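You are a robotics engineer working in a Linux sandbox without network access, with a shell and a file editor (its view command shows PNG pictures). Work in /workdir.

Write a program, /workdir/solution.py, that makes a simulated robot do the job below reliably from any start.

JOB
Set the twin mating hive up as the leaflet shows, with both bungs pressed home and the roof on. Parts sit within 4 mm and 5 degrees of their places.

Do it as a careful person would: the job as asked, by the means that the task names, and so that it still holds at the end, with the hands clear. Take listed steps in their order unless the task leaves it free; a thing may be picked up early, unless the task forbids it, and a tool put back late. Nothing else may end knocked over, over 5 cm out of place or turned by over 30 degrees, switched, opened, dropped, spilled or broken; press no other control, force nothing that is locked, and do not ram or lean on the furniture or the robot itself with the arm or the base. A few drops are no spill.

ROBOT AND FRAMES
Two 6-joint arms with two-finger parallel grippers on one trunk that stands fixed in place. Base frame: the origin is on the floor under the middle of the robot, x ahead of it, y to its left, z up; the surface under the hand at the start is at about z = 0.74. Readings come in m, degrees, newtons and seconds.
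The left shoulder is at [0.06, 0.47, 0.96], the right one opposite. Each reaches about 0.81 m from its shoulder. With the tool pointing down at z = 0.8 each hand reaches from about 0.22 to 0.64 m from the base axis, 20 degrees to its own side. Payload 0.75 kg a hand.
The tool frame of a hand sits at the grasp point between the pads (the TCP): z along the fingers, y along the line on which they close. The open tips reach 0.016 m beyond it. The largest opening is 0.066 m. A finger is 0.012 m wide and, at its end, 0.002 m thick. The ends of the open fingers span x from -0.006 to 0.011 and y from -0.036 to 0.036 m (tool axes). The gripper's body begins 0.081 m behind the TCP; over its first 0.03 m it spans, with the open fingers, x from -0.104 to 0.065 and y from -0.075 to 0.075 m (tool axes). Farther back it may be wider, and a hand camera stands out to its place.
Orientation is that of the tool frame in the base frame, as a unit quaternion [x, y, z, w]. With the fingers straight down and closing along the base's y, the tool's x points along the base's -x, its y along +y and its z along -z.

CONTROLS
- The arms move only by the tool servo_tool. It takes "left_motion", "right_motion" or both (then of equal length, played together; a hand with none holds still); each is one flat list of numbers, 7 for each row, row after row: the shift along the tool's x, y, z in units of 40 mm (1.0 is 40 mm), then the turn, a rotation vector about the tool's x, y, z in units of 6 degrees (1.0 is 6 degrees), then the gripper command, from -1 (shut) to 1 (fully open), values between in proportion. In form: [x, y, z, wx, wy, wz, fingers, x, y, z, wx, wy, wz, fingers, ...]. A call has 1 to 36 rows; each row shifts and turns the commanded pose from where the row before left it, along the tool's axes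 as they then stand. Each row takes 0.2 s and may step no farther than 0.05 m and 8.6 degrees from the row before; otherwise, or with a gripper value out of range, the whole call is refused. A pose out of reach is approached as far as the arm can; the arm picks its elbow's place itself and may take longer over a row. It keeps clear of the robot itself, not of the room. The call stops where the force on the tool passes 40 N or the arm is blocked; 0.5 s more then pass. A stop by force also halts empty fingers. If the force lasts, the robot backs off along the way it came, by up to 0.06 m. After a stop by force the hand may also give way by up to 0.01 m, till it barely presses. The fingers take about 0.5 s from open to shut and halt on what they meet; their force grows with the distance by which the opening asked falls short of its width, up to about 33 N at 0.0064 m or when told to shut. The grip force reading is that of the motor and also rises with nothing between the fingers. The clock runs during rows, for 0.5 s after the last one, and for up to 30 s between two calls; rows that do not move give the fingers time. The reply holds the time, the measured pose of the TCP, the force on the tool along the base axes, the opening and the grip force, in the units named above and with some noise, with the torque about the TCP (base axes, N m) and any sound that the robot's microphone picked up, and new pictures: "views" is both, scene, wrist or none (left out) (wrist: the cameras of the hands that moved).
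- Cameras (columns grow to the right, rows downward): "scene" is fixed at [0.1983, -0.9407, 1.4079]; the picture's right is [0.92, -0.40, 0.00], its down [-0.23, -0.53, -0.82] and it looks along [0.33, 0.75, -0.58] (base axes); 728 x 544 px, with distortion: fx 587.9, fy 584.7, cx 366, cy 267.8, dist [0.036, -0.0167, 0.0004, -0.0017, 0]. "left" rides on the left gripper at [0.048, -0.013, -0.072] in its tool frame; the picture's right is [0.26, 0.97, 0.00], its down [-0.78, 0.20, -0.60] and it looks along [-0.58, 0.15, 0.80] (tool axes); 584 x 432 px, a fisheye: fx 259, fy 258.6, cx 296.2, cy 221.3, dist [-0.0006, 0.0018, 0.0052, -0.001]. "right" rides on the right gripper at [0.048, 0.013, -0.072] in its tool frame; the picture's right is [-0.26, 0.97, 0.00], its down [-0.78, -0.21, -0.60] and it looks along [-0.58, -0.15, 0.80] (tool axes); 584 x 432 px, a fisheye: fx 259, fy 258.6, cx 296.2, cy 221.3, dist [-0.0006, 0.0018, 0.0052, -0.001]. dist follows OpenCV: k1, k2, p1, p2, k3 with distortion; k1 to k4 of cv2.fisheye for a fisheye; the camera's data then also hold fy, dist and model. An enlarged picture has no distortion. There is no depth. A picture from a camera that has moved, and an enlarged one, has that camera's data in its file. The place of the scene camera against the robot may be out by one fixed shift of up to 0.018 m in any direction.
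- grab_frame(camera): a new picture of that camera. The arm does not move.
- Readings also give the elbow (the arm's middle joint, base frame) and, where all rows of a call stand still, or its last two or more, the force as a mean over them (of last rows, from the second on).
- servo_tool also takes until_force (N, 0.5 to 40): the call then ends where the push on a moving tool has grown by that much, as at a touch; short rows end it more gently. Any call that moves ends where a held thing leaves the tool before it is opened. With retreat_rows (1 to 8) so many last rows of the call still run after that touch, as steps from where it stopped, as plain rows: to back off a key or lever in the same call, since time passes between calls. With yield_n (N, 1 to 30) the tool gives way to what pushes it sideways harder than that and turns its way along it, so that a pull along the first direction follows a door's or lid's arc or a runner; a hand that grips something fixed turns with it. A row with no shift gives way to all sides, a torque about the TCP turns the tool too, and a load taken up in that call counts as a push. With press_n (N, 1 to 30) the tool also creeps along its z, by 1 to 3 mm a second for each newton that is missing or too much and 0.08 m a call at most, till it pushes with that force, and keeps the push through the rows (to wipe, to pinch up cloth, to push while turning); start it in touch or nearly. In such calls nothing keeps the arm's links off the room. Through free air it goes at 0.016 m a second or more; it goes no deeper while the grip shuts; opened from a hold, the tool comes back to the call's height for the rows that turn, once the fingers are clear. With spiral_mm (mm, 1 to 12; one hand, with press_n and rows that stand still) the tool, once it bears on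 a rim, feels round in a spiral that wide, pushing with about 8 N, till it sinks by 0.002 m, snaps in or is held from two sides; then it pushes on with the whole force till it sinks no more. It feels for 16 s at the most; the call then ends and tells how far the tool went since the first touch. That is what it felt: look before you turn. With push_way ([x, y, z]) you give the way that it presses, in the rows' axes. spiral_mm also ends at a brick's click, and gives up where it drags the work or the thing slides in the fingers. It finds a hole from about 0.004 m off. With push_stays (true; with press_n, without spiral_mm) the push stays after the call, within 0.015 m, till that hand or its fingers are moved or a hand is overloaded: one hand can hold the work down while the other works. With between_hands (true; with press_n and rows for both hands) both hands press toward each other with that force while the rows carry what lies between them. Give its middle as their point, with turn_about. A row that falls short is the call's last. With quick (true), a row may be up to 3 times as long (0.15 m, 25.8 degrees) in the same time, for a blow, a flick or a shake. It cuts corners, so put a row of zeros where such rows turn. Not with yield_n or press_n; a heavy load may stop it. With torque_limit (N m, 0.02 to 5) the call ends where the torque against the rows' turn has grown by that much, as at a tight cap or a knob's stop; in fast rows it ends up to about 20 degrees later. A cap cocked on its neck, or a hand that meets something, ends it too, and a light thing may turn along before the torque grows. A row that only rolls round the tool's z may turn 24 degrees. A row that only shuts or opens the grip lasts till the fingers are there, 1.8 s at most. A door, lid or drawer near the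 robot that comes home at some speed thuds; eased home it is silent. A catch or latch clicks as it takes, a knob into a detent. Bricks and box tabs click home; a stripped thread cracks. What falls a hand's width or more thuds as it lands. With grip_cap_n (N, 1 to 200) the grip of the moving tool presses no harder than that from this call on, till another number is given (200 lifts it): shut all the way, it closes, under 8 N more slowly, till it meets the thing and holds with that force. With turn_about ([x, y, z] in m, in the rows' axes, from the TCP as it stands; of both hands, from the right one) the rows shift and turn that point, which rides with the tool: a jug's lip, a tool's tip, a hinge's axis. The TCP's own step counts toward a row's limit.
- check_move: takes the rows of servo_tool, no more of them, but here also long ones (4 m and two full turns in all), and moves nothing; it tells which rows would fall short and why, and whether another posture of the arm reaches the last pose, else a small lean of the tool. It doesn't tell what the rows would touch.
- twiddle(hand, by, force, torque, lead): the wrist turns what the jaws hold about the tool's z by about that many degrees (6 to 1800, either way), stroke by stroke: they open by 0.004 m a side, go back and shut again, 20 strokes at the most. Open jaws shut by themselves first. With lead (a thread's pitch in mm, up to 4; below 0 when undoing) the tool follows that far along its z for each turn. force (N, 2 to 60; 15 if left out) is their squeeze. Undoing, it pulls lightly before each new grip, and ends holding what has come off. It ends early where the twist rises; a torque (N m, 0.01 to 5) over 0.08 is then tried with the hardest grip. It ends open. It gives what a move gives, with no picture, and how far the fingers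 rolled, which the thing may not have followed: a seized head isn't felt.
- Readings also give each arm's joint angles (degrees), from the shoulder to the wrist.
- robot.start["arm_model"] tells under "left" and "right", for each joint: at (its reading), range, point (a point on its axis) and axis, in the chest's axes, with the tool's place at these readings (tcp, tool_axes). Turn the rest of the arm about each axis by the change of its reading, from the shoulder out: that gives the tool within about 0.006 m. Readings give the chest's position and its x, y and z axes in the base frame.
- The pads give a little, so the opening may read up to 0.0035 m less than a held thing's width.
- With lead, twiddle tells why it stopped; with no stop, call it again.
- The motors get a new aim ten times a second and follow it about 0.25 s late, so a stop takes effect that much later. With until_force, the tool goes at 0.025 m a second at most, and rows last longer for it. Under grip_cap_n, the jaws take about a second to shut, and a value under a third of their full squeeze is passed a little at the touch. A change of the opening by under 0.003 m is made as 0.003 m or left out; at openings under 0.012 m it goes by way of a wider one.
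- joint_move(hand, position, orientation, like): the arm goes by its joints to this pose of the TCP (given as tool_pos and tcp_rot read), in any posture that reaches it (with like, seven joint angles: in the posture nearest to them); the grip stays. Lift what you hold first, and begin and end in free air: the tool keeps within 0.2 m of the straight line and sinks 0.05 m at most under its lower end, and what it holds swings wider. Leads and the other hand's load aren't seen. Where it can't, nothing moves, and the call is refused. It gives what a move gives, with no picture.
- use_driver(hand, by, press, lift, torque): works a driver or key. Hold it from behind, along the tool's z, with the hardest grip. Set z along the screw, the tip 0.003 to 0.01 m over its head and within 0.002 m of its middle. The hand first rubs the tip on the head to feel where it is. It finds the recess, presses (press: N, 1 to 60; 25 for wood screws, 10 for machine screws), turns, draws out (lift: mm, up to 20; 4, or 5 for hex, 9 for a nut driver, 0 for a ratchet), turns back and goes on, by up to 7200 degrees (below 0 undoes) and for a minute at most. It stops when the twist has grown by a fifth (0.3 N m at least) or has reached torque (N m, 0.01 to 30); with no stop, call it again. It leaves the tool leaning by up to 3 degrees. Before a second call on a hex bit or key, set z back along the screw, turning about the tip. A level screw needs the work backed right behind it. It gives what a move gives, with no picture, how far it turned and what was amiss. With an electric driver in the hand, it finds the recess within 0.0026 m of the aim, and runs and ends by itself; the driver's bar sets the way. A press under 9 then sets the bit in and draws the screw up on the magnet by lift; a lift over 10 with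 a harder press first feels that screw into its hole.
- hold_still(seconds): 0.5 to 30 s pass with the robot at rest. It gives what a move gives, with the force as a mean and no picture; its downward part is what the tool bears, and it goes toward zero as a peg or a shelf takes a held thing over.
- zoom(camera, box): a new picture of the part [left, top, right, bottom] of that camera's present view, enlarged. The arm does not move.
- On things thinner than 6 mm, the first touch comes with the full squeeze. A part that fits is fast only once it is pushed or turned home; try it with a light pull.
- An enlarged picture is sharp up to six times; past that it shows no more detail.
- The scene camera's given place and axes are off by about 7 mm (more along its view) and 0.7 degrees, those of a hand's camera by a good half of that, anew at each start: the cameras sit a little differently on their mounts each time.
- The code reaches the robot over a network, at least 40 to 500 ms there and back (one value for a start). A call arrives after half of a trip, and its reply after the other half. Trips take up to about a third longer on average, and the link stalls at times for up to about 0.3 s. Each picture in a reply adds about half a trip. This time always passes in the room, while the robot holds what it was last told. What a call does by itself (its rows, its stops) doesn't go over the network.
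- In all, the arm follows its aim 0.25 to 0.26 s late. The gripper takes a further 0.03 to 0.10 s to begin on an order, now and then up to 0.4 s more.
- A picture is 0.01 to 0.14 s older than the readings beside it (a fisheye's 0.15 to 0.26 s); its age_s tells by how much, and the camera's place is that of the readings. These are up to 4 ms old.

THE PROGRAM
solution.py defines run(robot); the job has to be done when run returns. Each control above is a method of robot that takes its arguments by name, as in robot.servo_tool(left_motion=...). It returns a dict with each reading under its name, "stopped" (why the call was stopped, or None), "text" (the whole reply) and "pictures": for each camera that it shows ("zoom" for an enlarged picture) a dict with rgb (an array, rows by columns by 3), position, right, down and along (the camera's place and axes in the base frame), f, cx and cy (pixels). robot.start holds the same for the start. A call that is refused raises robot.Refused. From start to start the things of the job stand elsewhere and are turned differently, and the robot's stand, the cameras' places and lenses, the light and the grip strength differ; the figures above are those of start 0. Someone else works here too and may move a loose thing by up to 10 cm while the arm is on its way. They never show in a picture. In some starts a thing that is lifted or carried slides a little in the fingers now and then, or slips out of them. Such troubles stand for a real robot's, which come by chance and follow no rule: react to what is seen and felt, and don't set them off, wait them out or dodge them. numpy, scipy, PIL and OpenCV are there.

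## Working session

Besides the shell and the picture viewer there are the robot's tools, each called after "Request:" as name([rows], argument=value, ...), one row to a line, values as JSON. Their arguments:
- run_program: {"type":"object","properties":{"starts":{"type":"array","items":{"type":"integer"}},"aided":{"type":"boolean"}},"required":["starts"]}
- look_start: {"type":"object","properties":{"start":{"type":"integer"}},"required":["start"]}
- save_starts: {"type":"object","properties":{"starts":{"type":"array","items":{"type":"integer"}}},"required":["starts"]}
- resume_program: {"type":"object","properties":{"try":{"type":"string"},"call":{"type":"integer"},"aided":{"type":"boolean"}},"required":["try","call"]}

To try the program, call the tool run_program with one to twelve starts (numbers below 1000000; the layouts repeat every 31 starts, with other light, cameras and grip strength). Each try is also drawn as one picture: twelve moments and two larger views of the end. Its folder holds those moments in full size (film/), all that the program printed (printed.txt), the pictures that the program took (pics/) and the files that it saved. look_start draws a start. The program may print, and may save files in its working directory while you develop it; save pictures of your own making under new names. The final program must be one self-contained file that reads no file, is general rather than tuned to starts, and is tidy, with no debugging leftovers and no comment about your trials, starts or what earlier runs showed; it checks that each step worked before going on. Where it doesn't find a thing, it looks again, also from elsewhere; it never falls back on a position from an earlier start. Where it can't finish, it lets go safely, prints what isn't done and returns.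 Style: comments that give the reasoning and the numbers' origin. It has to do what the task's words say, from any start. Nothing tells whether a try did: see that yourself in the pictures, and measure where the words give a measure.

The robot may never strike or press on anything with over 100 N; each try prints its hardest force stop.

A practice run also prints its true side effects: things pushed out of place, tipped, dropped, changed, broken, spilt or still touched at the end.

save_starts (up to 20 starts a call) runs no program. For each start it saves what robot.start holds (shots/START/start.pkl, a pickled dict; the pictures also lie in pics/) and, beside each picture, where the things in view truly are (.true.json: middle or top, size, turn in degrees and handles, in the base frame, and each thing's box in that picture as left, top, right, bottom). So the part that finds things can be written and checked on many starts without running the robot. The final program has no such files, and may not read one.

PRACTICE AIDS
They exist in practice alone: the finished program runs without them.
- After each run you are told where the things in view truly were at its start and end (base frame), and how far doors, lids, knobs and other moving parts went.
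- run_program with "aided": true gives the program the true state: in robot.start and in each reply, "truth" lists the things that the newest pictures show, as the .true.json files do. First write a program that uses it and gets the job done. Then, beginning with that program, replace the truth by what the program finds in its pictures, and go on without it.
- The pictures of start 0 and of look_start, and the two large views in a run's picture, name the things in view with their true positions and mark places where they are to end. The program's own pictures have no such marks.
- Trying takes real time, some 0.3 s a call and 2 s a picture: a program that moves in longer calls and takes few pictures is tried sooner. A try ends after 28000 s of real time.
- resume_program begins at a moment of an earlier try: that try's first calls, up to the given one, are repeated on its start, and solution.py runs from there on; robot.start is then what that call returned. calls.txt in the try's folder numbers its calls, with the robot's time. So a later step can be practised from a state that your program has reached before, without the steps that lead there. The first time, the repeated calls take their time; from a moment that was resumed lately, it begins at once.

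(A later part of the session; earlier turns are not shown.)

```bash
cd /workdir/dev && echo '[{"drop":["frame"],"until":"slide","rows":5,"skip":["divider","feeder"]},{"drop":[],"flip":1,"nosite":1,"until":"roof","skip":["divider","feeder","frame","slide"]}]' > drop.json; python -c "import sol"
```

```text
(no output)
```

Request:
run_program(starts=[2,3,5,7,8,14], aided=true)

```text
start 2: the program ran to its end; ended at 823 s after 314 calls; force stops 0; side effects: none; picture: runs/040_start2/film.png
truly, at the start (base frame, m): twin mating hive middle [0.574, -0.093, 0.797], turned -95.0 degrees; divider middle [0.405, 0.252, 0.8], turned 0.0 degrees; mini frame middle [0.58, 0.257, 0.799], turned 0.0 degrees; mini frame middle [0.58, 0.209, 0.799], turned 0.0 degrees; mini frame middle [0.58, 0.161, 0.799], turned 0.0 degrees; mini frame middle [0.58, 0.113, 0.799], turned 0.0 degrees; mini feeder middle [0.576, 0.356, 0.78], turned 37.0 degrees; queen guard slide middle [0.521, -0.337, 0.744], turned 55.0 degrees; inner cover middle [0.38, 0.01, 0.752], turned -19.0 degrees; mini feeder middle [0.393, 0.156, 0.78], turned 13.0 degrees; queen guard slide middle [0.657, -0.372, 0.744], turned -180.0 degrees; inner cover middle [0.399, -0.174, 0.752], turned 1.0 degrees; mating hive roof middle [0.565, -0.525, 0.775], turned -171.0 degrees; cork bung middle [0.368, -0.393, 0.749], turned 82.0 degrees; cork bung middle [0.599, -0.284, 0.749], turned 83.0 degrees; comb section middle [0.369, 0.922, 0.794], turned -89.0 degrees
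truly, at the end (base frame, m): twin mating hive middle [0.574, -0.093, 0.797], turned -95.0 degrees; divider middle [0.405, 0.252, 0.8], turned 0.0 degrees; mini frame middle [0.58, 0.257, 0.799], turned 0.0 degrees; mini frame middle [0.58, 0.209, 0.799], turned 0.0 degrees; mini frame middle [0.58, 0.161, 0.799], turned 0.0 degrees; mini frame middle [0.58, 0.113, 0.799], turned 0.0 degrees; mini feeder middle [0.576, 0.356, 0.78], turned 37.0 degrees; queen guard slide middle [0.521, -0.337, 0.744], turned 55.0 degrees; inner cover middle [0.588, -0.03, 0.862], turned -95.0 degrees; mini feeder middle [0.393, 0.156, 0.78], turned 13.0 degrees; queen guard slide middle [0.657, -0.372, 0.744], turned -180.0 degrees; inner cover middle [0.579, -0.157, 0.862], turned 85.0 degrees; mating hive roof middle [0.565, -0.525, 0.775], turned -171.0 degrees; cork bung middle [0.588, -0.03, 0.865], turned 167.0 degrees; cork bung middle [0.386, 0.077, 0.749], turned 116.0 degrees; comb section middle [0.369, 0.922, 0.794], turned -89.0 degrees
Not done: there is no room to put the bung 2 down.  Still to be set: bung, roof.

start 3: the program ran to its end; ended at 889 s after 347 calls; force stops 0; side effects: none; picture: runs/040_start3/film.png
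truly, at the start (base frame, m): twin mating hive middle [0.621, 0.052, 0.797], turned -76.0 degrees; divider middle [0.405, 0.402, 0.8], turned 0.0 degrees; mini frame middle [0.58, 0.407, 0.799], turned 0.0 degrees; mini frame middle [0.58, 0.359, 0.799], turned 0.0 degrees; mini frame middle [0.58, 0.311, 0.799], turned 0.0 degrees; mini frame middle [0.58, 0.263, 0.799], turned 0.0 degrees; mini feeder middle [0.307, 0.375, 0.78], turned -92.0 degrees; queen guard slide middle [0.318, -0.178, 0.744], turned 11.0 degrees; inner cover middle [0.371, 0.184, 0.752], turned 15.0 degrees; mini feeder middle [0.489, 0.517, 0.78], turned -107.0 degrees; queen guard slide middle [0.375, -0.236, 0.744], turned 152.0 degrees; inner cover middle [0.375, -0.013, 0.752], turned 1.0 degrees; mating hive roof middle [0.596, -0.373, 0.775], turned 121.0 degrees; cork bung middle [0.339, -0.288, 0.749], turned 46.0 degrees; cork bung middle [0.717, -0.166, 0.749], turned 29.0 degrees
truly, at the end (base frame, m): twin mating hive middle [0.559, 0.039, 0.797], turned -114.0 degrees; divider middle [0.405, 0.402, 0.8], turned 0.0 degrees; mini frame middle [0.592, 0.089, 0.804], turned -24.0 degrees; mini frame middle [0.578, 0.058, 0.804], turned 156.0 degrees; mini frame middle [0.559, 0.013, 0.804], turned -24.0 degrees; mini frame middle [0.544, -0.018, 0.804], turned -24.0 degrees; mini feeder middle [0.307, 0.375, 0.78], turned -92.0 degrees; queen guard slide middle [0.318, -0.178, 0.744], turned 11.0 degrees; inner cover middle [0.371, 0.184, 0.752], turned 15.0 degrees; mini feeder middle [0.489, 0.517, 0.78], turned -107.0 degrees; queen guard slide middle [0.375, -0.236, 0.744], turned 152.0 degrees; inner cover middle [0.372, -0.421, 0.752], turned 19.0 degrees; mating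 hive roof middle [0.596, -0.373, 0.775], turned 121.0 degrees; cork bung middle [0.339, -0.288, 0.749], turned 46.0 degrees; cork bung middle [0.717, -0.166, 0.749], turned 29.0 degrees

start 5: the program ran to its end; ended at 818 s after 367 calls; force stops 0; side effects: none; picture: runs/040_start5/film.png
truly, at the start (base frame, m): twin mating hive middle [0.55, 0.006, 0.797], turned -90.0 degrees; divider middle [0.405, 0.352, 0.8], turned 0.0 degrees; mini frame middle [0.58, 0.357, 0.799], turned 0.0 degrees; mini frame middle [0.58, 0.309, 0.799], turned 0.0 degrees; mini frame middle [0.58, 0.261, 0.799], turned 0.0 degrees; mini frame middle [0.58, 0.213, 0.799], turned 0.0 degrees; mini feeder middle [0.296, 0.273, 0.78], turned -89.0 degrees; queen guard slide middle [0.341, -0.289, 0.744], turned -170.0 degrees; inner cover middle [0.36, 0.114, 0.752], turned -1.0 degrees; mini feeder middle [0.485, 0.494, 0.78], turned 152.0 degrees; queen guard slide middle [0.706, -0.117, 0.744], turned -23.0 degrees; inner cover middle [0.375, -0.052, 0.752], turned -4.0 degrees; mating hive roof middle [0.462, -0.411, 0.775], turned -1.0 degrees; cork bung middle [0.304, -0.176, 0.749], turned -13.0 degrees; cork bung middle [0.485, -0.194, 0.749], turned -157.0 degrees
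truly, at the end (base frame, m): twin mating hive middle [0.445, 0.015, 0.797], turned -166.0 degrees; divider middle [0.405, 0.352, 0.8], turned 0.0 degrees; mini frame middle [0.505, 0.019, 0.804], turned -76.0 degrees; mini frame middle [0.471, 0.01, 0.804], turned -76.0 degrees; mini frame middle [0.39, -0.009, 0.804], turned -76.0 degrees; mini frame middle [0.425, -0.001, 0.804], turned -76.0 degrees; mini feeder middle [0.293, 0.276, 0.78], turned -92.0 degrees; queen guard slide middle [0.341, -0.289, 0.744], turned -170.0 degrees; inner cover middle [0.703, 0.485, 0.752], turned 76.0 degrees; mini feeder middle [0.485, 0.494, 0.78], turned 152.0 degrees; queen guard slide middle [0.706, -0.117, 0.744], turned -23.0 degrees; inner cover middle [0.724, -0.482, 0.752], turned -28.0 degrees; mating hive roof middle [0.462, -0.411, 0.775], turned -1.0 degrees; cork bung middle [0.304, -0.176, 0.749], turned -13.0 degrees; cork bung middle [0.485, -0.194, 0.749], turned -157.0 degrees; comb section middle [0.369, 1.022, 0.794], turned -89.0 degrees

start 7: the program ran to its end; ended at 932 s after 371 calls; force stops 0; side effects: none; picture: runs/040_start7/film.png
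truly, at the start (base frame, m): twin mating hive middle [0.56, -0.05, 0.797], turned -90.0 degrees; divider middle [0.405, 0.302, 0.8], turned 0.0 degrees; mini frame middle [0.58, 0.307, 0.799], turned 0.0 degrees; mini frame middle [0.58, 0.259, 0.799], turned 0.0 degrees; mini frame middle [0.58, 0.211, 0.799], turned 0.0 degrees; mini frame middle [0.58, 0.163, 0.799], turned 0.0 degrees; mini feeder middle [0.523, 0.407, 0.78], turned -12.0 degrees; queen guard slide middle [0.298, -0.18, 0.752], turned 147.0 degrees; inner cover middle [0.383, 0.074, 0.752], turned 16.0 degrees; mini feeder middle [0.347, 0.41, 0.78], turned -14.0 degrees; queen guard slide middle [0.706, -0.206, 0.744], turned 22.0 degrees; inner cover middle [0.388, -0.108, 0.752], turned -9.0 degrees; mating hive roof middle [0.46, -0.442, 0.775], turned -144.0 degrees; cork bung middle [0.606, -0.242, 0.749], turned -60.0 degrees; cork bung middle [0.684, -0.367, 0.749], turned -35.0 degrees
truly, at the end (base frame, m): twin mating hive middle [0.45, 0.031, 0.797], turned 1.0 degrees; divider middle [0.405, 0.302, 0.8], turned 0.0 degrees; mini frame middle [0.39, 0.038, 0.804], turned 92.0 degrees; mini frame middle [0.425, 0.039, 0.804], turned -89.0 degrees; mini frame middle [0.473, 0.041, 0.804], turned -89.0 degrees; mini frame middle [0.508, 0.042, 0.804], turned -89.0 degrees; mini feeder middle [0.523, 0.407, 0.78], turned -12.0 degrees; queen guard slide middle [0.298, -0.18, 0.752], turned 147.0 degrees; inner cover middle [0.716, 0.476, 0.752], turned 78.0 degrees; mini feeder middle [0.347, 0.41, 0.78], turned -14.0 degrees; queen guard slide middle [0.706, -0.206, 0.744], turned 22.0 degrees; inner cover middle [0.701, -0.524, 0.752], turned -64.0 degrees; mating hive roof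 middle [0.46, -0.442, 0.775], turned -144.0 degrees; cork bung middle [0.606, -0.242, 0.749], turned -60.0 degrees; cork bung middle [0.684, -0.367, 0.749], turned -35.0 degrees; comb section middle [0.369, 0.972, 0.794], turned -89.0 degrees

start 8: the program ran to its end; ended at 1207 s after 473 calls; force stops 0; side effects: mh frame3 on the floor; picture: runs/040_start8/film.png
truly, at the start (base frame, m): twin mating hive middle [0.505, 0.013, 0.797], turned -89.0 degrees; divider middle [0.355, 0.352, 0.8], turned 0.0 degrees; mini frame middle [0.53, 0.357, 0.799], turned 0.0 degrees; mini frame middle [0.53, 0.309, 0.799], turned 0.0 degrees; mini frame middle [0.53, 0.261, 0.799], turned 0.0 degrees; mini frame middle [0.53, 0.213, 0.799], turned 0.0 degrees; mini feeder middle [0.377, 0.255, 0.78], turned 135.0 degrees; queen guard slide middle [0.446, -0.255, 0.744], turned 53.0 degrees; inner cover middle [0.328, 0.08, 0.752], turned 2.0 degrees; mini feeder middle [0.483, 0.439, 0.78], turned -38.0 degrees; queen guard slide middle [0.633, -0.123, 0.744], turned 12.0 degrees; inner cover middle [0.31, -0.09, 0.752], turned 5.0 degrees; mating hive roof middle [0.401, -0.425, 0.775], turned 171.0 degrees; cork bung middle [0.454, -0.195, 0.749], turned 180.0 degrees; cork bung middle [0.713, -0.228, 0.749], turned -7.0 degrees
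truly, at the end (base frame, m): twin mating hive middle [0.357, 0.071, 0.797], turned -59.0 degrees; divider middle [0.355, 0.352, 0.8], turned 0.0 degrees; mini frame middle [0.378, 0.056, 0.804], turned 32.0 degrees; mini frame middle [0.353, 0.096, 0.804], turned 31.0 degrees; mini frame middle [0.335, 0.126, 0.804], turned 31.0 degrees; mini frame middle [0.225, 0.152, 0.04], turned 13.0 degrees; mini feeder middle [0.377, 0.255, 0.78], turned 135.0 degrees; queen guard slide middle [0.446, -0.255, 0.744], turned 53.0 degrees; inner cover middle [0.299, 0.487, 0.752], turned -165.0 degrees; mini feeder middle [0.483, 0.439, 0.78], turned -38.0 degrees; queen guard slide middle [0.633, -0.123, 0.744], turned 12.0 degrees; inner cover middle [0.661, -0.533, 0.752], turned -179.0 degrees; mating hive roof middle [0.358, -0.552, 0.775], turned 147.0 degrees; cork bung middle [0.454, -0.195, 0.749], turned 180.0 degrees; cork bung middle [0.713, -0.228, 0.749], turned -7.0 degrees; comb section middle [0.319, 1.022, 0.794], turned -89.0 degrees

start 14: the program ran to its end; ended at 717 s after 304 calls; force stops 0; side effects: none; picture: runs/040_start14/film.png
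truly, at the start (base frame, m): twin mating hive middle [0.559, 0.079, 0.797], turned -62.0 degrees; divider middle [0.355, 0.452, 0.8], turned 0.0 degrees; mini frame middle [0.53, 0.457, 0.799], turned 0.0 degrees; mini frame middle [0.53, 0.409, 0.799], turned 0.0 degrees; mini frame middle [0.53, 0.361, 0.799], turned 0.0 degrees; mini frame middle [0.53, 0.313, 0.799], turned 0.0 degrees; mini feeder middle [0.373, 0.354, 0.78], turned 12.0 degrees; queen guard slide middle [0.315, -0.19, 0.744], turned -109.0 degrees; inner cover middle [0.305, 0.192, 0.752], turned 0.0 degrees; mini feeder middle [0.346, 0.564, 0.78], turned -55.0 degrees; queen guard slide middle [0.349, -0.105, 0.775], turned -90.0 degrees; inner cover middle [0.327, 0.016, 0.752], turned -6.0 degrees; mating hive roof middle [0.479, -0.321, 0.775], turned -1.0 degrees; cork bung middle [0.511, -0.169, 0.749], turned 116.0 degrees; cork bung middle [0.6, -0.165, 0.749], turned -139.0 degrees
truly, at the end (base frame, m): twin mating hive middle [0.495, 0.085, 0.797], turned -92.0 degrees; divider middle [0.355, 0.452, 0.8], turned 0.0 degrees; mini frame middle [0.503, 0.026, 0.804], turned -2.0 degrees; mini frame middle [0.506, 0.144, 0.804], turned -2.0 degrees; mini frame middle [0.503, 0.06, 0.804], turned 178.0 degrees; mini frame middle [0.507, 0.108, 0.804], turned -2.0 degrees; mini feeder middle [0.373, 0.354, 0.78], turned 12.0 degrees; queen guard slide middle [0.315, -0.19, 0.744], turned -109.0 degrees; inner cover middle [0.305, 0.192, 0.752], turned 0.0 degrees; mini feeder middle [0.346, 0.564, 0.78], turned -55.0 degrees; queen guard slide middle [0.349, -0.105, 0.775], turned -90.0 degrees; inner cover middle [0.327, 0.016, 0.752], turned -6.0 degrees; mating hive roof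 middle [0.479, -0.321, 0.775], turned -1.0 degrees; cork bung middle [0.511, -0.169, 0.749], turned 116.0 degrees; cork bung middle [0.6, -0.165, 0.749], turned -139.0 degrees
```

```bash
cd /workdir/dev; cp -r ../src ../bak/src_040; for s in 2 3 5 7 8 14; do ./hl 040_start$s | sed 's/arm stopped: injected drop/DROP/g' | cut -c1-2000; echo; done; grep -h "WAYUP\|FLIPPED" ../runs/040_start2/log.txt
```

```text
040_start2 ?bung2 #39R:cover1 set OK. #68R:cover2 set ~ OK. #101R:bung1 pass #117L:bung1 putdown #142R:bung2 pass #156L:bung2 putdown #184R:bung1 pass #198L:bung1 set ~ OK. touch <snap> OK. #259R:bung2 putdown [#270 there is no room to put bung 2 down] putdown [#273 there is no room to put bung 2 down] putdown [#276 there is no room to put bung 2 down] putdown [#279 there is no room to put bung 2 down] putdown [#282 there is no room to put bung 2 down] putdown [#285 there is no room to put bung 2 down] putdown [#288 there is no room to put bung 2 down] putdown [#291 there is no room to put bung 2 down] putdown [#294 there is no room to put bung 2 down] putdown [#297 there is no room to put bung 2 down] putdown [#300 there is no room to put bung 2 down] putdown [#303 there is no room to put bung 2 down] putdown END real 1315 cpu 81 MEM 548.176

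040_start3 ?slide1 ?slide2 ?bung2 #48R:cover2 putdown #68L:hive haul #93L:frame4 set <thud> [#105 L DROP] seek ?frame4 #123L:frame3 set [#135 L DROP] seek ?frame3 ?frame3 ?frame3 ?frame3 #168L:frame3 set OK. #197L:frame4 set ~ OK. #233L:frame2 set [#244 L DROP] seek ?frame2 #261L:frame2 set OK. #293L:frame1 set [#304 L DROP] seek ?frame1 #319L:frame1 set ~ OK. END real 1461 cpu 202 MEM 356.88

040_start5 ?slide1 ?slide2 ?bung1 #51L:cover2 putdown #74R:cover1 putdown #94R:hive haul #130L:frame1 set <thud> [#143 L DROP] seek ?frame1 #161L:frame2 set <thud> [#173 L DROP] seek ?frame2 #189L:frame3 set <thud> [#202 L DROP] seek ?frame3 #218L:frame4 set <thud> [#230 L DROP] seek ?frame4 #246L:frame2 set OK. #278L:frame1 set OK. #309L:frame3 set OK. #336L:frame4 set OK. END real 1271 cpu 143 MEM 359.204

040_start7 ?slide1 ?slide2 ?bung1 ?bung2 #60L:cover2 putdown #81R:cover1 putdown #102L:hive haul #141L:frame3 set <thud> [#153 L DROP] seek ?frame3 #169L:frame2 set <thud> [#181 L DROP] seek ?frame2 #199L:frame1 set <thud> [#211 L DROP] seek ?frame1 #227L:frame4 set <thud> [#239 L DROP] seek ?frame4 #255L:frame1 set ~ OK. #286L:frame2 set OK. #313L:frame3 set OK. #341L:frame4 set OK. END real 1462 cpu 147 MEM 364.332

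040_start8 ?slide1 ?slide2 ?bung1 ?bung2 #59R:cover2 putdown [#72 roof is not where it was] putdown [#77 R arm row 20 (R): held thing L tool; commanded] seek ?roof #94L:cover1 putdown #115R:hive haul #150L:frame4 set [#162 L DROP] seek ?frame4 #182L:frame3 set <thud> [#194 L DROP] seek ?frame3 #210L:frame2 set <thud> [#223 L DROP] seek ?frame2 #239L:frame2 set OK. #273L:frame1 set <thud> [#284 L DROP] seek ?frame1 #299L:frame1 set [#310 L arm row 15 (L): held thing L tool; commande] seek ?frame1 ?frame1 #333R:frame1 pass #346L:frame1 set OK. #379L:frame3 set OK. #409L:frame4 pass <thud> [#422 L arm row 5 (L): held thing L tool; commanded] seek ?frame4 #441R:frame4 pass #452L:frame4 putdown <thud> END real 1991 cpu 281 MEM 357.344

040_start14 ?slide1 ?bung1 #48L:hive haul #71L:frame4 set <thud> [#83 L DROP] seek ?frame4 #99L:frame4 set OK. #130L:frame2 set [#142 L DROP] seek ?frame2 #159L:frame2 set OK. #188L:frame3 set [#201 L DROP] seek ?frame3 #217L:frame1 set <thud> [#229 L DROP] seek ?frame1 #244L:frame3 set OK. #274L:frame1 set ~ OK. END real 1171 cpu 133 MEM 361.076

WAYUP bung 1 False [(np.float64(0.96), 135), (np.float64(0.51), 246)]
FLIPPED bung 1
WAYUP bung 2 False [(np.float64(0.82), 142), (np.float64(0.48), 247)]
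FLIPPED bung 2
WAYUP bung 1 True [(np.float64(0.91), 148), (np.float64(0.93), 258)]
WAYUP bung 2 True [(np.float64(1.0), 107), (np.float64(0.99), 215)]
```

```bash
cd /workdir && wc -l src/* && cat src/85_fitting*
```

```text
    23 src/00_head.py
    91 src/10_geometry.py
   210 src/20_shapes.py
   148 src/30_arms.py
   139 src/35_grips.py
    89 src/40_belief.py
   236 src/50_vision.py
   186 src/60_world.py
   221 src/62_search.py
   219 src/64_looking.py
   301 src/70_motion.py
   128 src/75_seeking.py
   477 src/80_handling.py
   291 src/85_fitting.py
   183 src/88_siting.py
   137 src/90_job.py
  3079 total


# ---------------------------------------------------------------------------------------------
# Setting the parts into the hive.
# ---------------------------------------------------------------------------------------------

# Each part has a narrows on its way down: the height over its seat at which it would first touch,
# the height by which it is through, the level of the edge that has to enter, and how exactly that
# is lined up (mm).
NARROWS = {"divider": (105, 92, 0, 0.8), "feeder": (13, 8, 73, 1), "frame": (13, 8, 83, 1), "slide": (32, 3, 0, 0.8),
           "cover": (4.5, 2, 0, 1), "bung": (6, 3.2, 0, 0.8), "roof": (17, 3, 0, 1.2)}
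SETTING_ROOM = 0.009    # plans leave room for the fingers to open this much, about twice what they need
PRESSES = 3             # how often a bung is pressed without a snap


def sweep(offset, radius):
    """Shifts that lead to a place and twice round it."""
    angles = np.linspace(0, 4 * np.pi, 17)[1:, None] if radius else np.zeros((3, 1))
    circle = np.c_[np.cos(angles), np.sin(angles), 0 * angles] * radius * np.minimum(angles / np.pi, 1)
    return np.vstack([np.outer([1 / 3, 2 / 3, 1], offset), offset + circle, offset])


def blindness(kind, tools):
    """The cost of a poor view: a slide hides its runners from a camera that is less than 30 mm in front of it."""
    lack = np.maximum(apply(tools, HAND_CAMERA)[..., 1] + 0.03, 0)
    return np.minimum((lack / 0.012) ** 2, 10) * (kind == "slide")


class Fitter(Handler):
    def __init__(self, robot):
        super().__init__(robot)
        self.regrasps, self.presses, self.snapped = collections.Counter(), collections.Counter(), set()

    # ---- choosing ----

    def setting_costs(self, hand, kind, tools, openings, names, loose=(), leeway=0.0):
        """For each hold the cost of its best free seat, and that seat."""
        # Any turn of a bung is as good as another: its holds cover them all, a single hold needs them all.
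        turns = likenesses(kind)[:1 if kind == "bung" and len(tools) > 1 else None]
        seats = [Seat(base, local @ turned) for base, local in self.free_seats(kind) for turned in turns]
        places = [shift(z=DROP[kind]) @ self.seat_pose(seat) for seat in seats]
        costs = np.array([self.rate(hand, M @ tools, openings, HOVER[kind], names, loose, leeway) for M in places])
        return costs.min(0) + blindness(kind, tools), [seats[index] for index in costs.argmin(0)]

    def values(self, kind, loose=()):
        """For each hand and hold: what it still costs to get a part into a seat; and the best such setting."""
        grips, values, settings = self.grips[kind], {}, []
        names = [name for name in self.around() if kind_of(name) != kind or name in self.seated]
        tools, openings = grips.tools[grips.fit], grips.widths[grips.fit] + SETTING_ROOM
        for hand in HANDS:
            values[hand] = np.full(len(grips.tools), np.inf)
            costs, seats = self.setting_costs(hand, kind, tools, openings, names, loose)
            values[hand][grips.fit], best = costs, np.argmin(costs)
            settings.append((costs[best], self.seat_pose(seats[best]) @ tools[best], openings[best]))
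        if kind == "bung":
            values = {hand: np.resize(value.reshape(len(likenesses(kind)), -1).min(0), len(value))
                      for hand, value in values.items()}
        # It may be handed over up to twice.
        for _ in range(2):
            passed = {hand: (grips.passing_costs + values[OTHER_HAND[hand]] + grips.costs).min(1) for hand in HANDS}
            values = {hand: np.minimum(values[hand], passed[hand]) for hand in HANDS}
        return values, min(settings, key=lambda setting: setting[0])

    def regrasp_costs(self, name, tools, values):
        """What it costs to go on from some holds by putting a part down on the bench first."""
        grips, costs = self.grips[kind_of(name)], np.full(len(tools), np.inf)
        for tilt in RESTS.get(kind_of(name), ()):
            M = lying(self.nodes[name].shape, turn(0, tilt * DEG))
            onward = min((value + grips.costs)[grips.off_bench(M)].min() for value in values.values())
            costs = np.minimum(costs, onward + np.maximum(-clearance(M @ tools, grips.probes, []), 0) / (3 * MM))
        # The bench may have no spot that helps, so this way is trusted less each time.
        return costs + REGRASP + 6 * self.regrasps[name]

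    def fetch(self, kind):
        """Takes a part of a kind, or something that is in its way; False if no hand can reach its seats."""
        values, (cost, *_) = self.values(kind)
        if not np.isfinite(cost):
            cost, tool, opening = self.values(kind, self.loose())[1]
            blockers = self.in_the_way(tool, opening, self.loose())
            if not np.isfinite(cost) or not blockers:
                return False
            self.pick_up_any(blockers)
            return True
        names, plans = [name for name in self.unseated() if kind_of(name) == kind], []
        # One that lies amiss in the hive comes first.
        amiss = [name for name in names if self.in_hive(name)]
        for name in amiss or names:
            regrasps = self.regrasp_costs(name, self.grips[kind].tools, values)
            onward = {hand: np.minimum(values[hand], regrasps) for hand in HANDS}
            plans.append(self.plan_taking(name, onward, self.loose(name)))
        self.pick_up(min(plans, key=lambda plan: plan.cost))
        return True

    def deliver(self, hand):
        """Sets a held part in its seat, or else brings it into a better hold."""
        arm = self.arms[hand]
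        kind, held = kind_of(arm.load), inverse(self.nodes[arm.load].local)
        # A hold never comes out quite as planned, so it is judged more mildly than plans are.
        (cost,), (seat,) = self.setting_costs(hand, kind, held[None], arm.width + 3 * MM, self.around(), leeway=3 * DEG)
        cost += 9 * arm.attempts
        if cost > 8:
            values = self.values(kind)[0]
            passing, (regrasp,) = self.passing_costs(hand, values), self.regrasp_costs(arm.load, held[None], values)
            if passing.min() < min(cost - 3, regrasp):
                return self.pass_on(hand, passing)
            if regrasp < cost or not np.isfinite(cost):
                self.regrasps[arm.load] += 1
                return self.put_down(hand, values)
        arm.attempts += 1
        self.set_in(hand, arm.load, seat)

    # ---- setting ----

    def off_seat(self, name, seat, M=None):
        """How far a part's middle lies off a seat, and its turn; a bung may be turned any way about its axis."""
        M, centre = inverse(self.pose(seat.base)) @ (self.pose(name) if M is None else M), self.nodes[name].shape.centre
        turned = Rotation.from_matrix(M[:3, :3] @ seat.local[:3, :3].T).as_rotvec()
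        return apply(M, centre) - apply(seat.local, centre), turned * [1, 1, kind_of(name) != "bung"]

    def watch(self, hand, name, seat, scene=False):
        """Looks at a held part and its seat together; through the scene camera too where the part hides its seat."""
        bases = sorted({"hive", seat.base}, reverse=True)
        if not self.inspect(hand, name, *bases)["hive"]:
            self.miss_none({"hive": self.look("scene", [*bases, name], self.corners(name, "hive"))["hive"]})
        elif scene:
            self.look("scene", [*bases, name], self.corners(name))
        if np.linalg.norm(self.off_seat(name, seat)[1]) > 13 * DEG:
            raise Trouble(f"the {name} has turned in the fingers")

    def aim(self, name, seat, height):
        M = shift(z=height) @ self.seat_pose(seat)
        if kind_of(name) == "slide":
            # A slide is lined up a little off the wall.  It then leans its lower edge on the wall,
            # which leads it into the 4 mm slot, and it comes upright as it goes in.
            lean = np.interp(height / MM, (12, 28), (0, 5))
            nearer = np.interp(height / MM, (12, 28, 36, 41), (0, 2, 2, -2.5))
            M = M @ pose(turn(0, lean * DEG), nearer * MM * Y_AXIS)
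        return M @ inverse(self.nodes[name].local)

    def line_up(self, hand, name, seat, height, point, within):
        """Moves and looks in turn until a look finds nothing more to correct."""
        for attempt in range(4):
            self.settle(hand, self.aim(name, seat, height), within, point=point)
            self.watch(hand, name, seat, scene=not attempt)
            if self.settle(hand, self.aim(name, seat, height), 1.4 * within, point=point, tries=0, height=7 * MM):
                return

    def lower(self, hand, name, seat, touch, through, point):
        """Lowers a part through a narrows in short steps; if it catches, pushes lightly and sways it into place."""
        def height():
            return self.miss(hand, self.aim(name, seat, 0), point)[0][2]

        self.glide(hand, self.aim(name, seat, min(touch + 4 * MM, height() - 2 * MM)), CREEP, point)
        self.glide(hand, self.aim(name, seat, max(touch - 4 * MM, 0)), CREEP, point)
        self.anchor(hand)
        stalls = 0
        for _ in range(10):
            before = height()
            if before < through or stalls == 3:
                break
            if before < touch - 2.5 * MM and not stalls:
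                lower = max(through - 3.5 * MM, before - 9 * MM)
                self.glide(hand, self.aim(name, seat, lower), CREEP, point, afresh=True)
            else:
                # Under the push the hand follows sideways by only about three quarters.
                off = self.miss(hand, self.aim(name, seat, before), point)[0] * [1, 1, 0]
                self.press(hand, 2, sway=sweep(-1.3 * off, (0, 2, 3.5)[stalls] * MM))
            stalls = 0 if height() < before - 1.2 * MM else stalls + 1
        return height() < through

    def set_in(self, hand, name, seat):
        kind, self.heard = kind_of(name), ""
        self.rest(OTHER_HAND[hand])
        self.travel(hand, self.aim(name, seat, HOVER[kind]))
        self.watch(hand, name, seat)
        touch, through, level, within = np.array(NARROWS[kind]) * MM
        if DROP[kind]:
            # Up to its lugs a hanging part has 8 mm of room all round.
            self.settle(hand, self.aim(name, seat, HOVER[kind]), 3 * MM, height=0.015)
        for _ in range(3):
            point = apply(self.nodes[name].local, level * UP)
            self.line_up(hand, name, seat, touch + LINE_UP, point, within)
            sunk = self.lower(hand, name, seat, touch, through, point)
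            # The hand also sinks where the part turns between the fingers instead of going in.
            self.watch(hand, name, seat, scene=True)
            off, turned = self.off_seat(name, seat)
            highest = off[2] + 0.6 * np.linalg.norm(turned[:2]) * self.nodes[name].shape.radius
            # A slide can also go down in front of its runners, which stand out by 6.5 mm.
            beside = kind == "slide" and np.linalg.norm(off[:2]) > 3.3 * MM
            if highest < through + (3 if sunk else 1) * MM and not beside:
                break
        else:
            raise Trouble(f"the {name} does not go in")
        if kind == "divider":
            for height in (0.06, 0.03, 0.008):
                self.glide(hand, self.aim(name, seat, height), CREEP, afresh=True)
            self.press(hand, 4, rows=8)
        # Beside a hanging part that has sunk right home, a finger could wedge as it opens.
        for _ in range(3):
            short = DROP[kind] - self.off_seat(name, seat)[0][2]
            if DROP[kind] and short > DROP[kind] / 2:
                self.glide(hand, shift(z=short) @ self.pose(hand), CREEP)
        self.presses[name] = 0
        self.snapped.discard(name)
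        self.assume_seated(name, seat)
        self.let_go(hand, seat.base)
        self.note_snap(name)

    def note_snap(self, name):
        if "snap" in self.heard:
            self.snapped.add(name)

    def press_home(self, name):
        """Pushes on the middle of a bung with shut fingers, as upright as either arm can hold them."""
        tools = leaning(self.rng, 3000) @ pose(p=-FINGERTIP)
        tools[:, :3, 3] += apply(self.pose(name), self.nodes[name].shape.high * UP)
        costs = {hand: self.rate(hand, tools, 0, 0.03, self.around(name)) + 25 * (1 + tools[:, 2, 2])
                 + 0.3 * gap(self.pose(hand), tools)[1] for hand in HANDS}
        hand, self.heard = min(HANDS, key=lambda hand: costs[hand].min()), ""
        if np.isinf(costs[hand].min()):
            raise Trouble(f"no hand can press the {name}")
        self.touch_down(hand, name, inverse(self.pose(name)) @ tools[np.argmin(costs[hand])])
        self.presses[name] += 1
        self.unchecked.append(name)
        try:
            self.bear_down(hand, 30)        # the firmest push that such a fit may need
        finally:
            self.note_snap(name)
        self.nudge(hand, 0.03 * UP)
        self.set_opening(hand, 0.05)

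    # ---- checking ----

    def fits(self, name, seat, M=None):
        """The job allows 4 mm and 5 degrees; the rest is left for the error of seeing."""
        off, turned = self.off_seat(name, seat, M)
        return np.linalg.norm(off) < 3.6 * MM and abs(off[2]) < 3 * MM and np.linalg.norm(turned) < 4 * DEG

    def vote(self, picture, name, seat):
        """1 if a picture shows a part in its seat, -1 if it shows it elsewhere or not at all, 0 if it cannot tell."""
        self.add(name, seat.base, seat.local, SEATED_PLAY, self.nodes[name].shape)
        there = self.match(picture, name)
        if there.count < 25:
            return 0
        # What hangs in the hive does not roll; only its shaded sides would seem to say so.
        play = spread(3, [0.3, 3, 3]) if kind_of(name) in ("divider", "feeder", "frame") else FREE_PLAY
        other = max((self.match(picture, name, scale * play) for scale in (1, 4)),
                    key=lambda match: match.score if match.count > 0.6 * there.count else -np.inf)
        # A freer fit always scores a little better, so it counts only if the seat leaves edges unexplained.
        better = there.support < 0.85 and other.count > 0.6 * there.count and other.score > there.score + 0.4
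        best = other if better else there
        if best.support < SURE:
            return -int(there.count > 60)
        return (1 if best.support > 0.6 else 0) if self.fits(name, seat, best.view @ best.seen) else -1

    def check_seat(self, name):
        """Looks whether a part sits right; where the first pictures do not agree that it does, a close view decides."""
        seat, left, pictures, votes = self.seated[name], self.nodes[name].local, [], []

        def consult(camera):
            pictures.append(self.shoot(camera, self.corners(name) if camera == "scene" else None))
            self.track(pictures[-1], "hive")
            if seat.base != "hive":
                self.track(pictures[-1], seat.base)
            votes.append(self.vote(pictures[-1], name, seat))

        for camera in (*(hand for hand in HANDS if not self.at_rest(hand)), "scene"):
            consult(camera)
        if min(votes) < 0 or not any(votes):
            self.miss_none(self.look("scene", ["hive"], self.corners("hive")))
            hand = self.close_up(name)
            if hand:
                consult(hand)
                votes[-1] *= 1.5
        good = sum(votes) + 2 * (name in self.snapped) >= 0
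        self.add(name, seat.base, *((seat.local, SEATED_PLAY) if good else (left, FREE_PLAY)), self.nodes[name].shape)
        self.nodes[name].play = SEATED_PLAY if good else FREE_PLAY
        seen = [self.track(picture, name) for picture, vote in zip(pictures, votes) if vote > 0 or not good]
        self.unseat(name)
        if good:
            self.seated[name] = seat
        else:
            self.miss_none({name: any(seen)})
            raise Trouble(f"the {name} does not sit right")

    def audit(self, kinds):
        """Looks again at parts that were set before; any that seems amiss is then checked."""
        picture = self.shoot("scene", self.corners("hive"))
        self.miss_none({"hive": self.track(picture, "hive")})
        self.unchecked += [name for name, seat in self.seated.items() if kind_of(name) in kinds
                           and (self.track(picture, name) is False or not self.fits(name, seat))]
```

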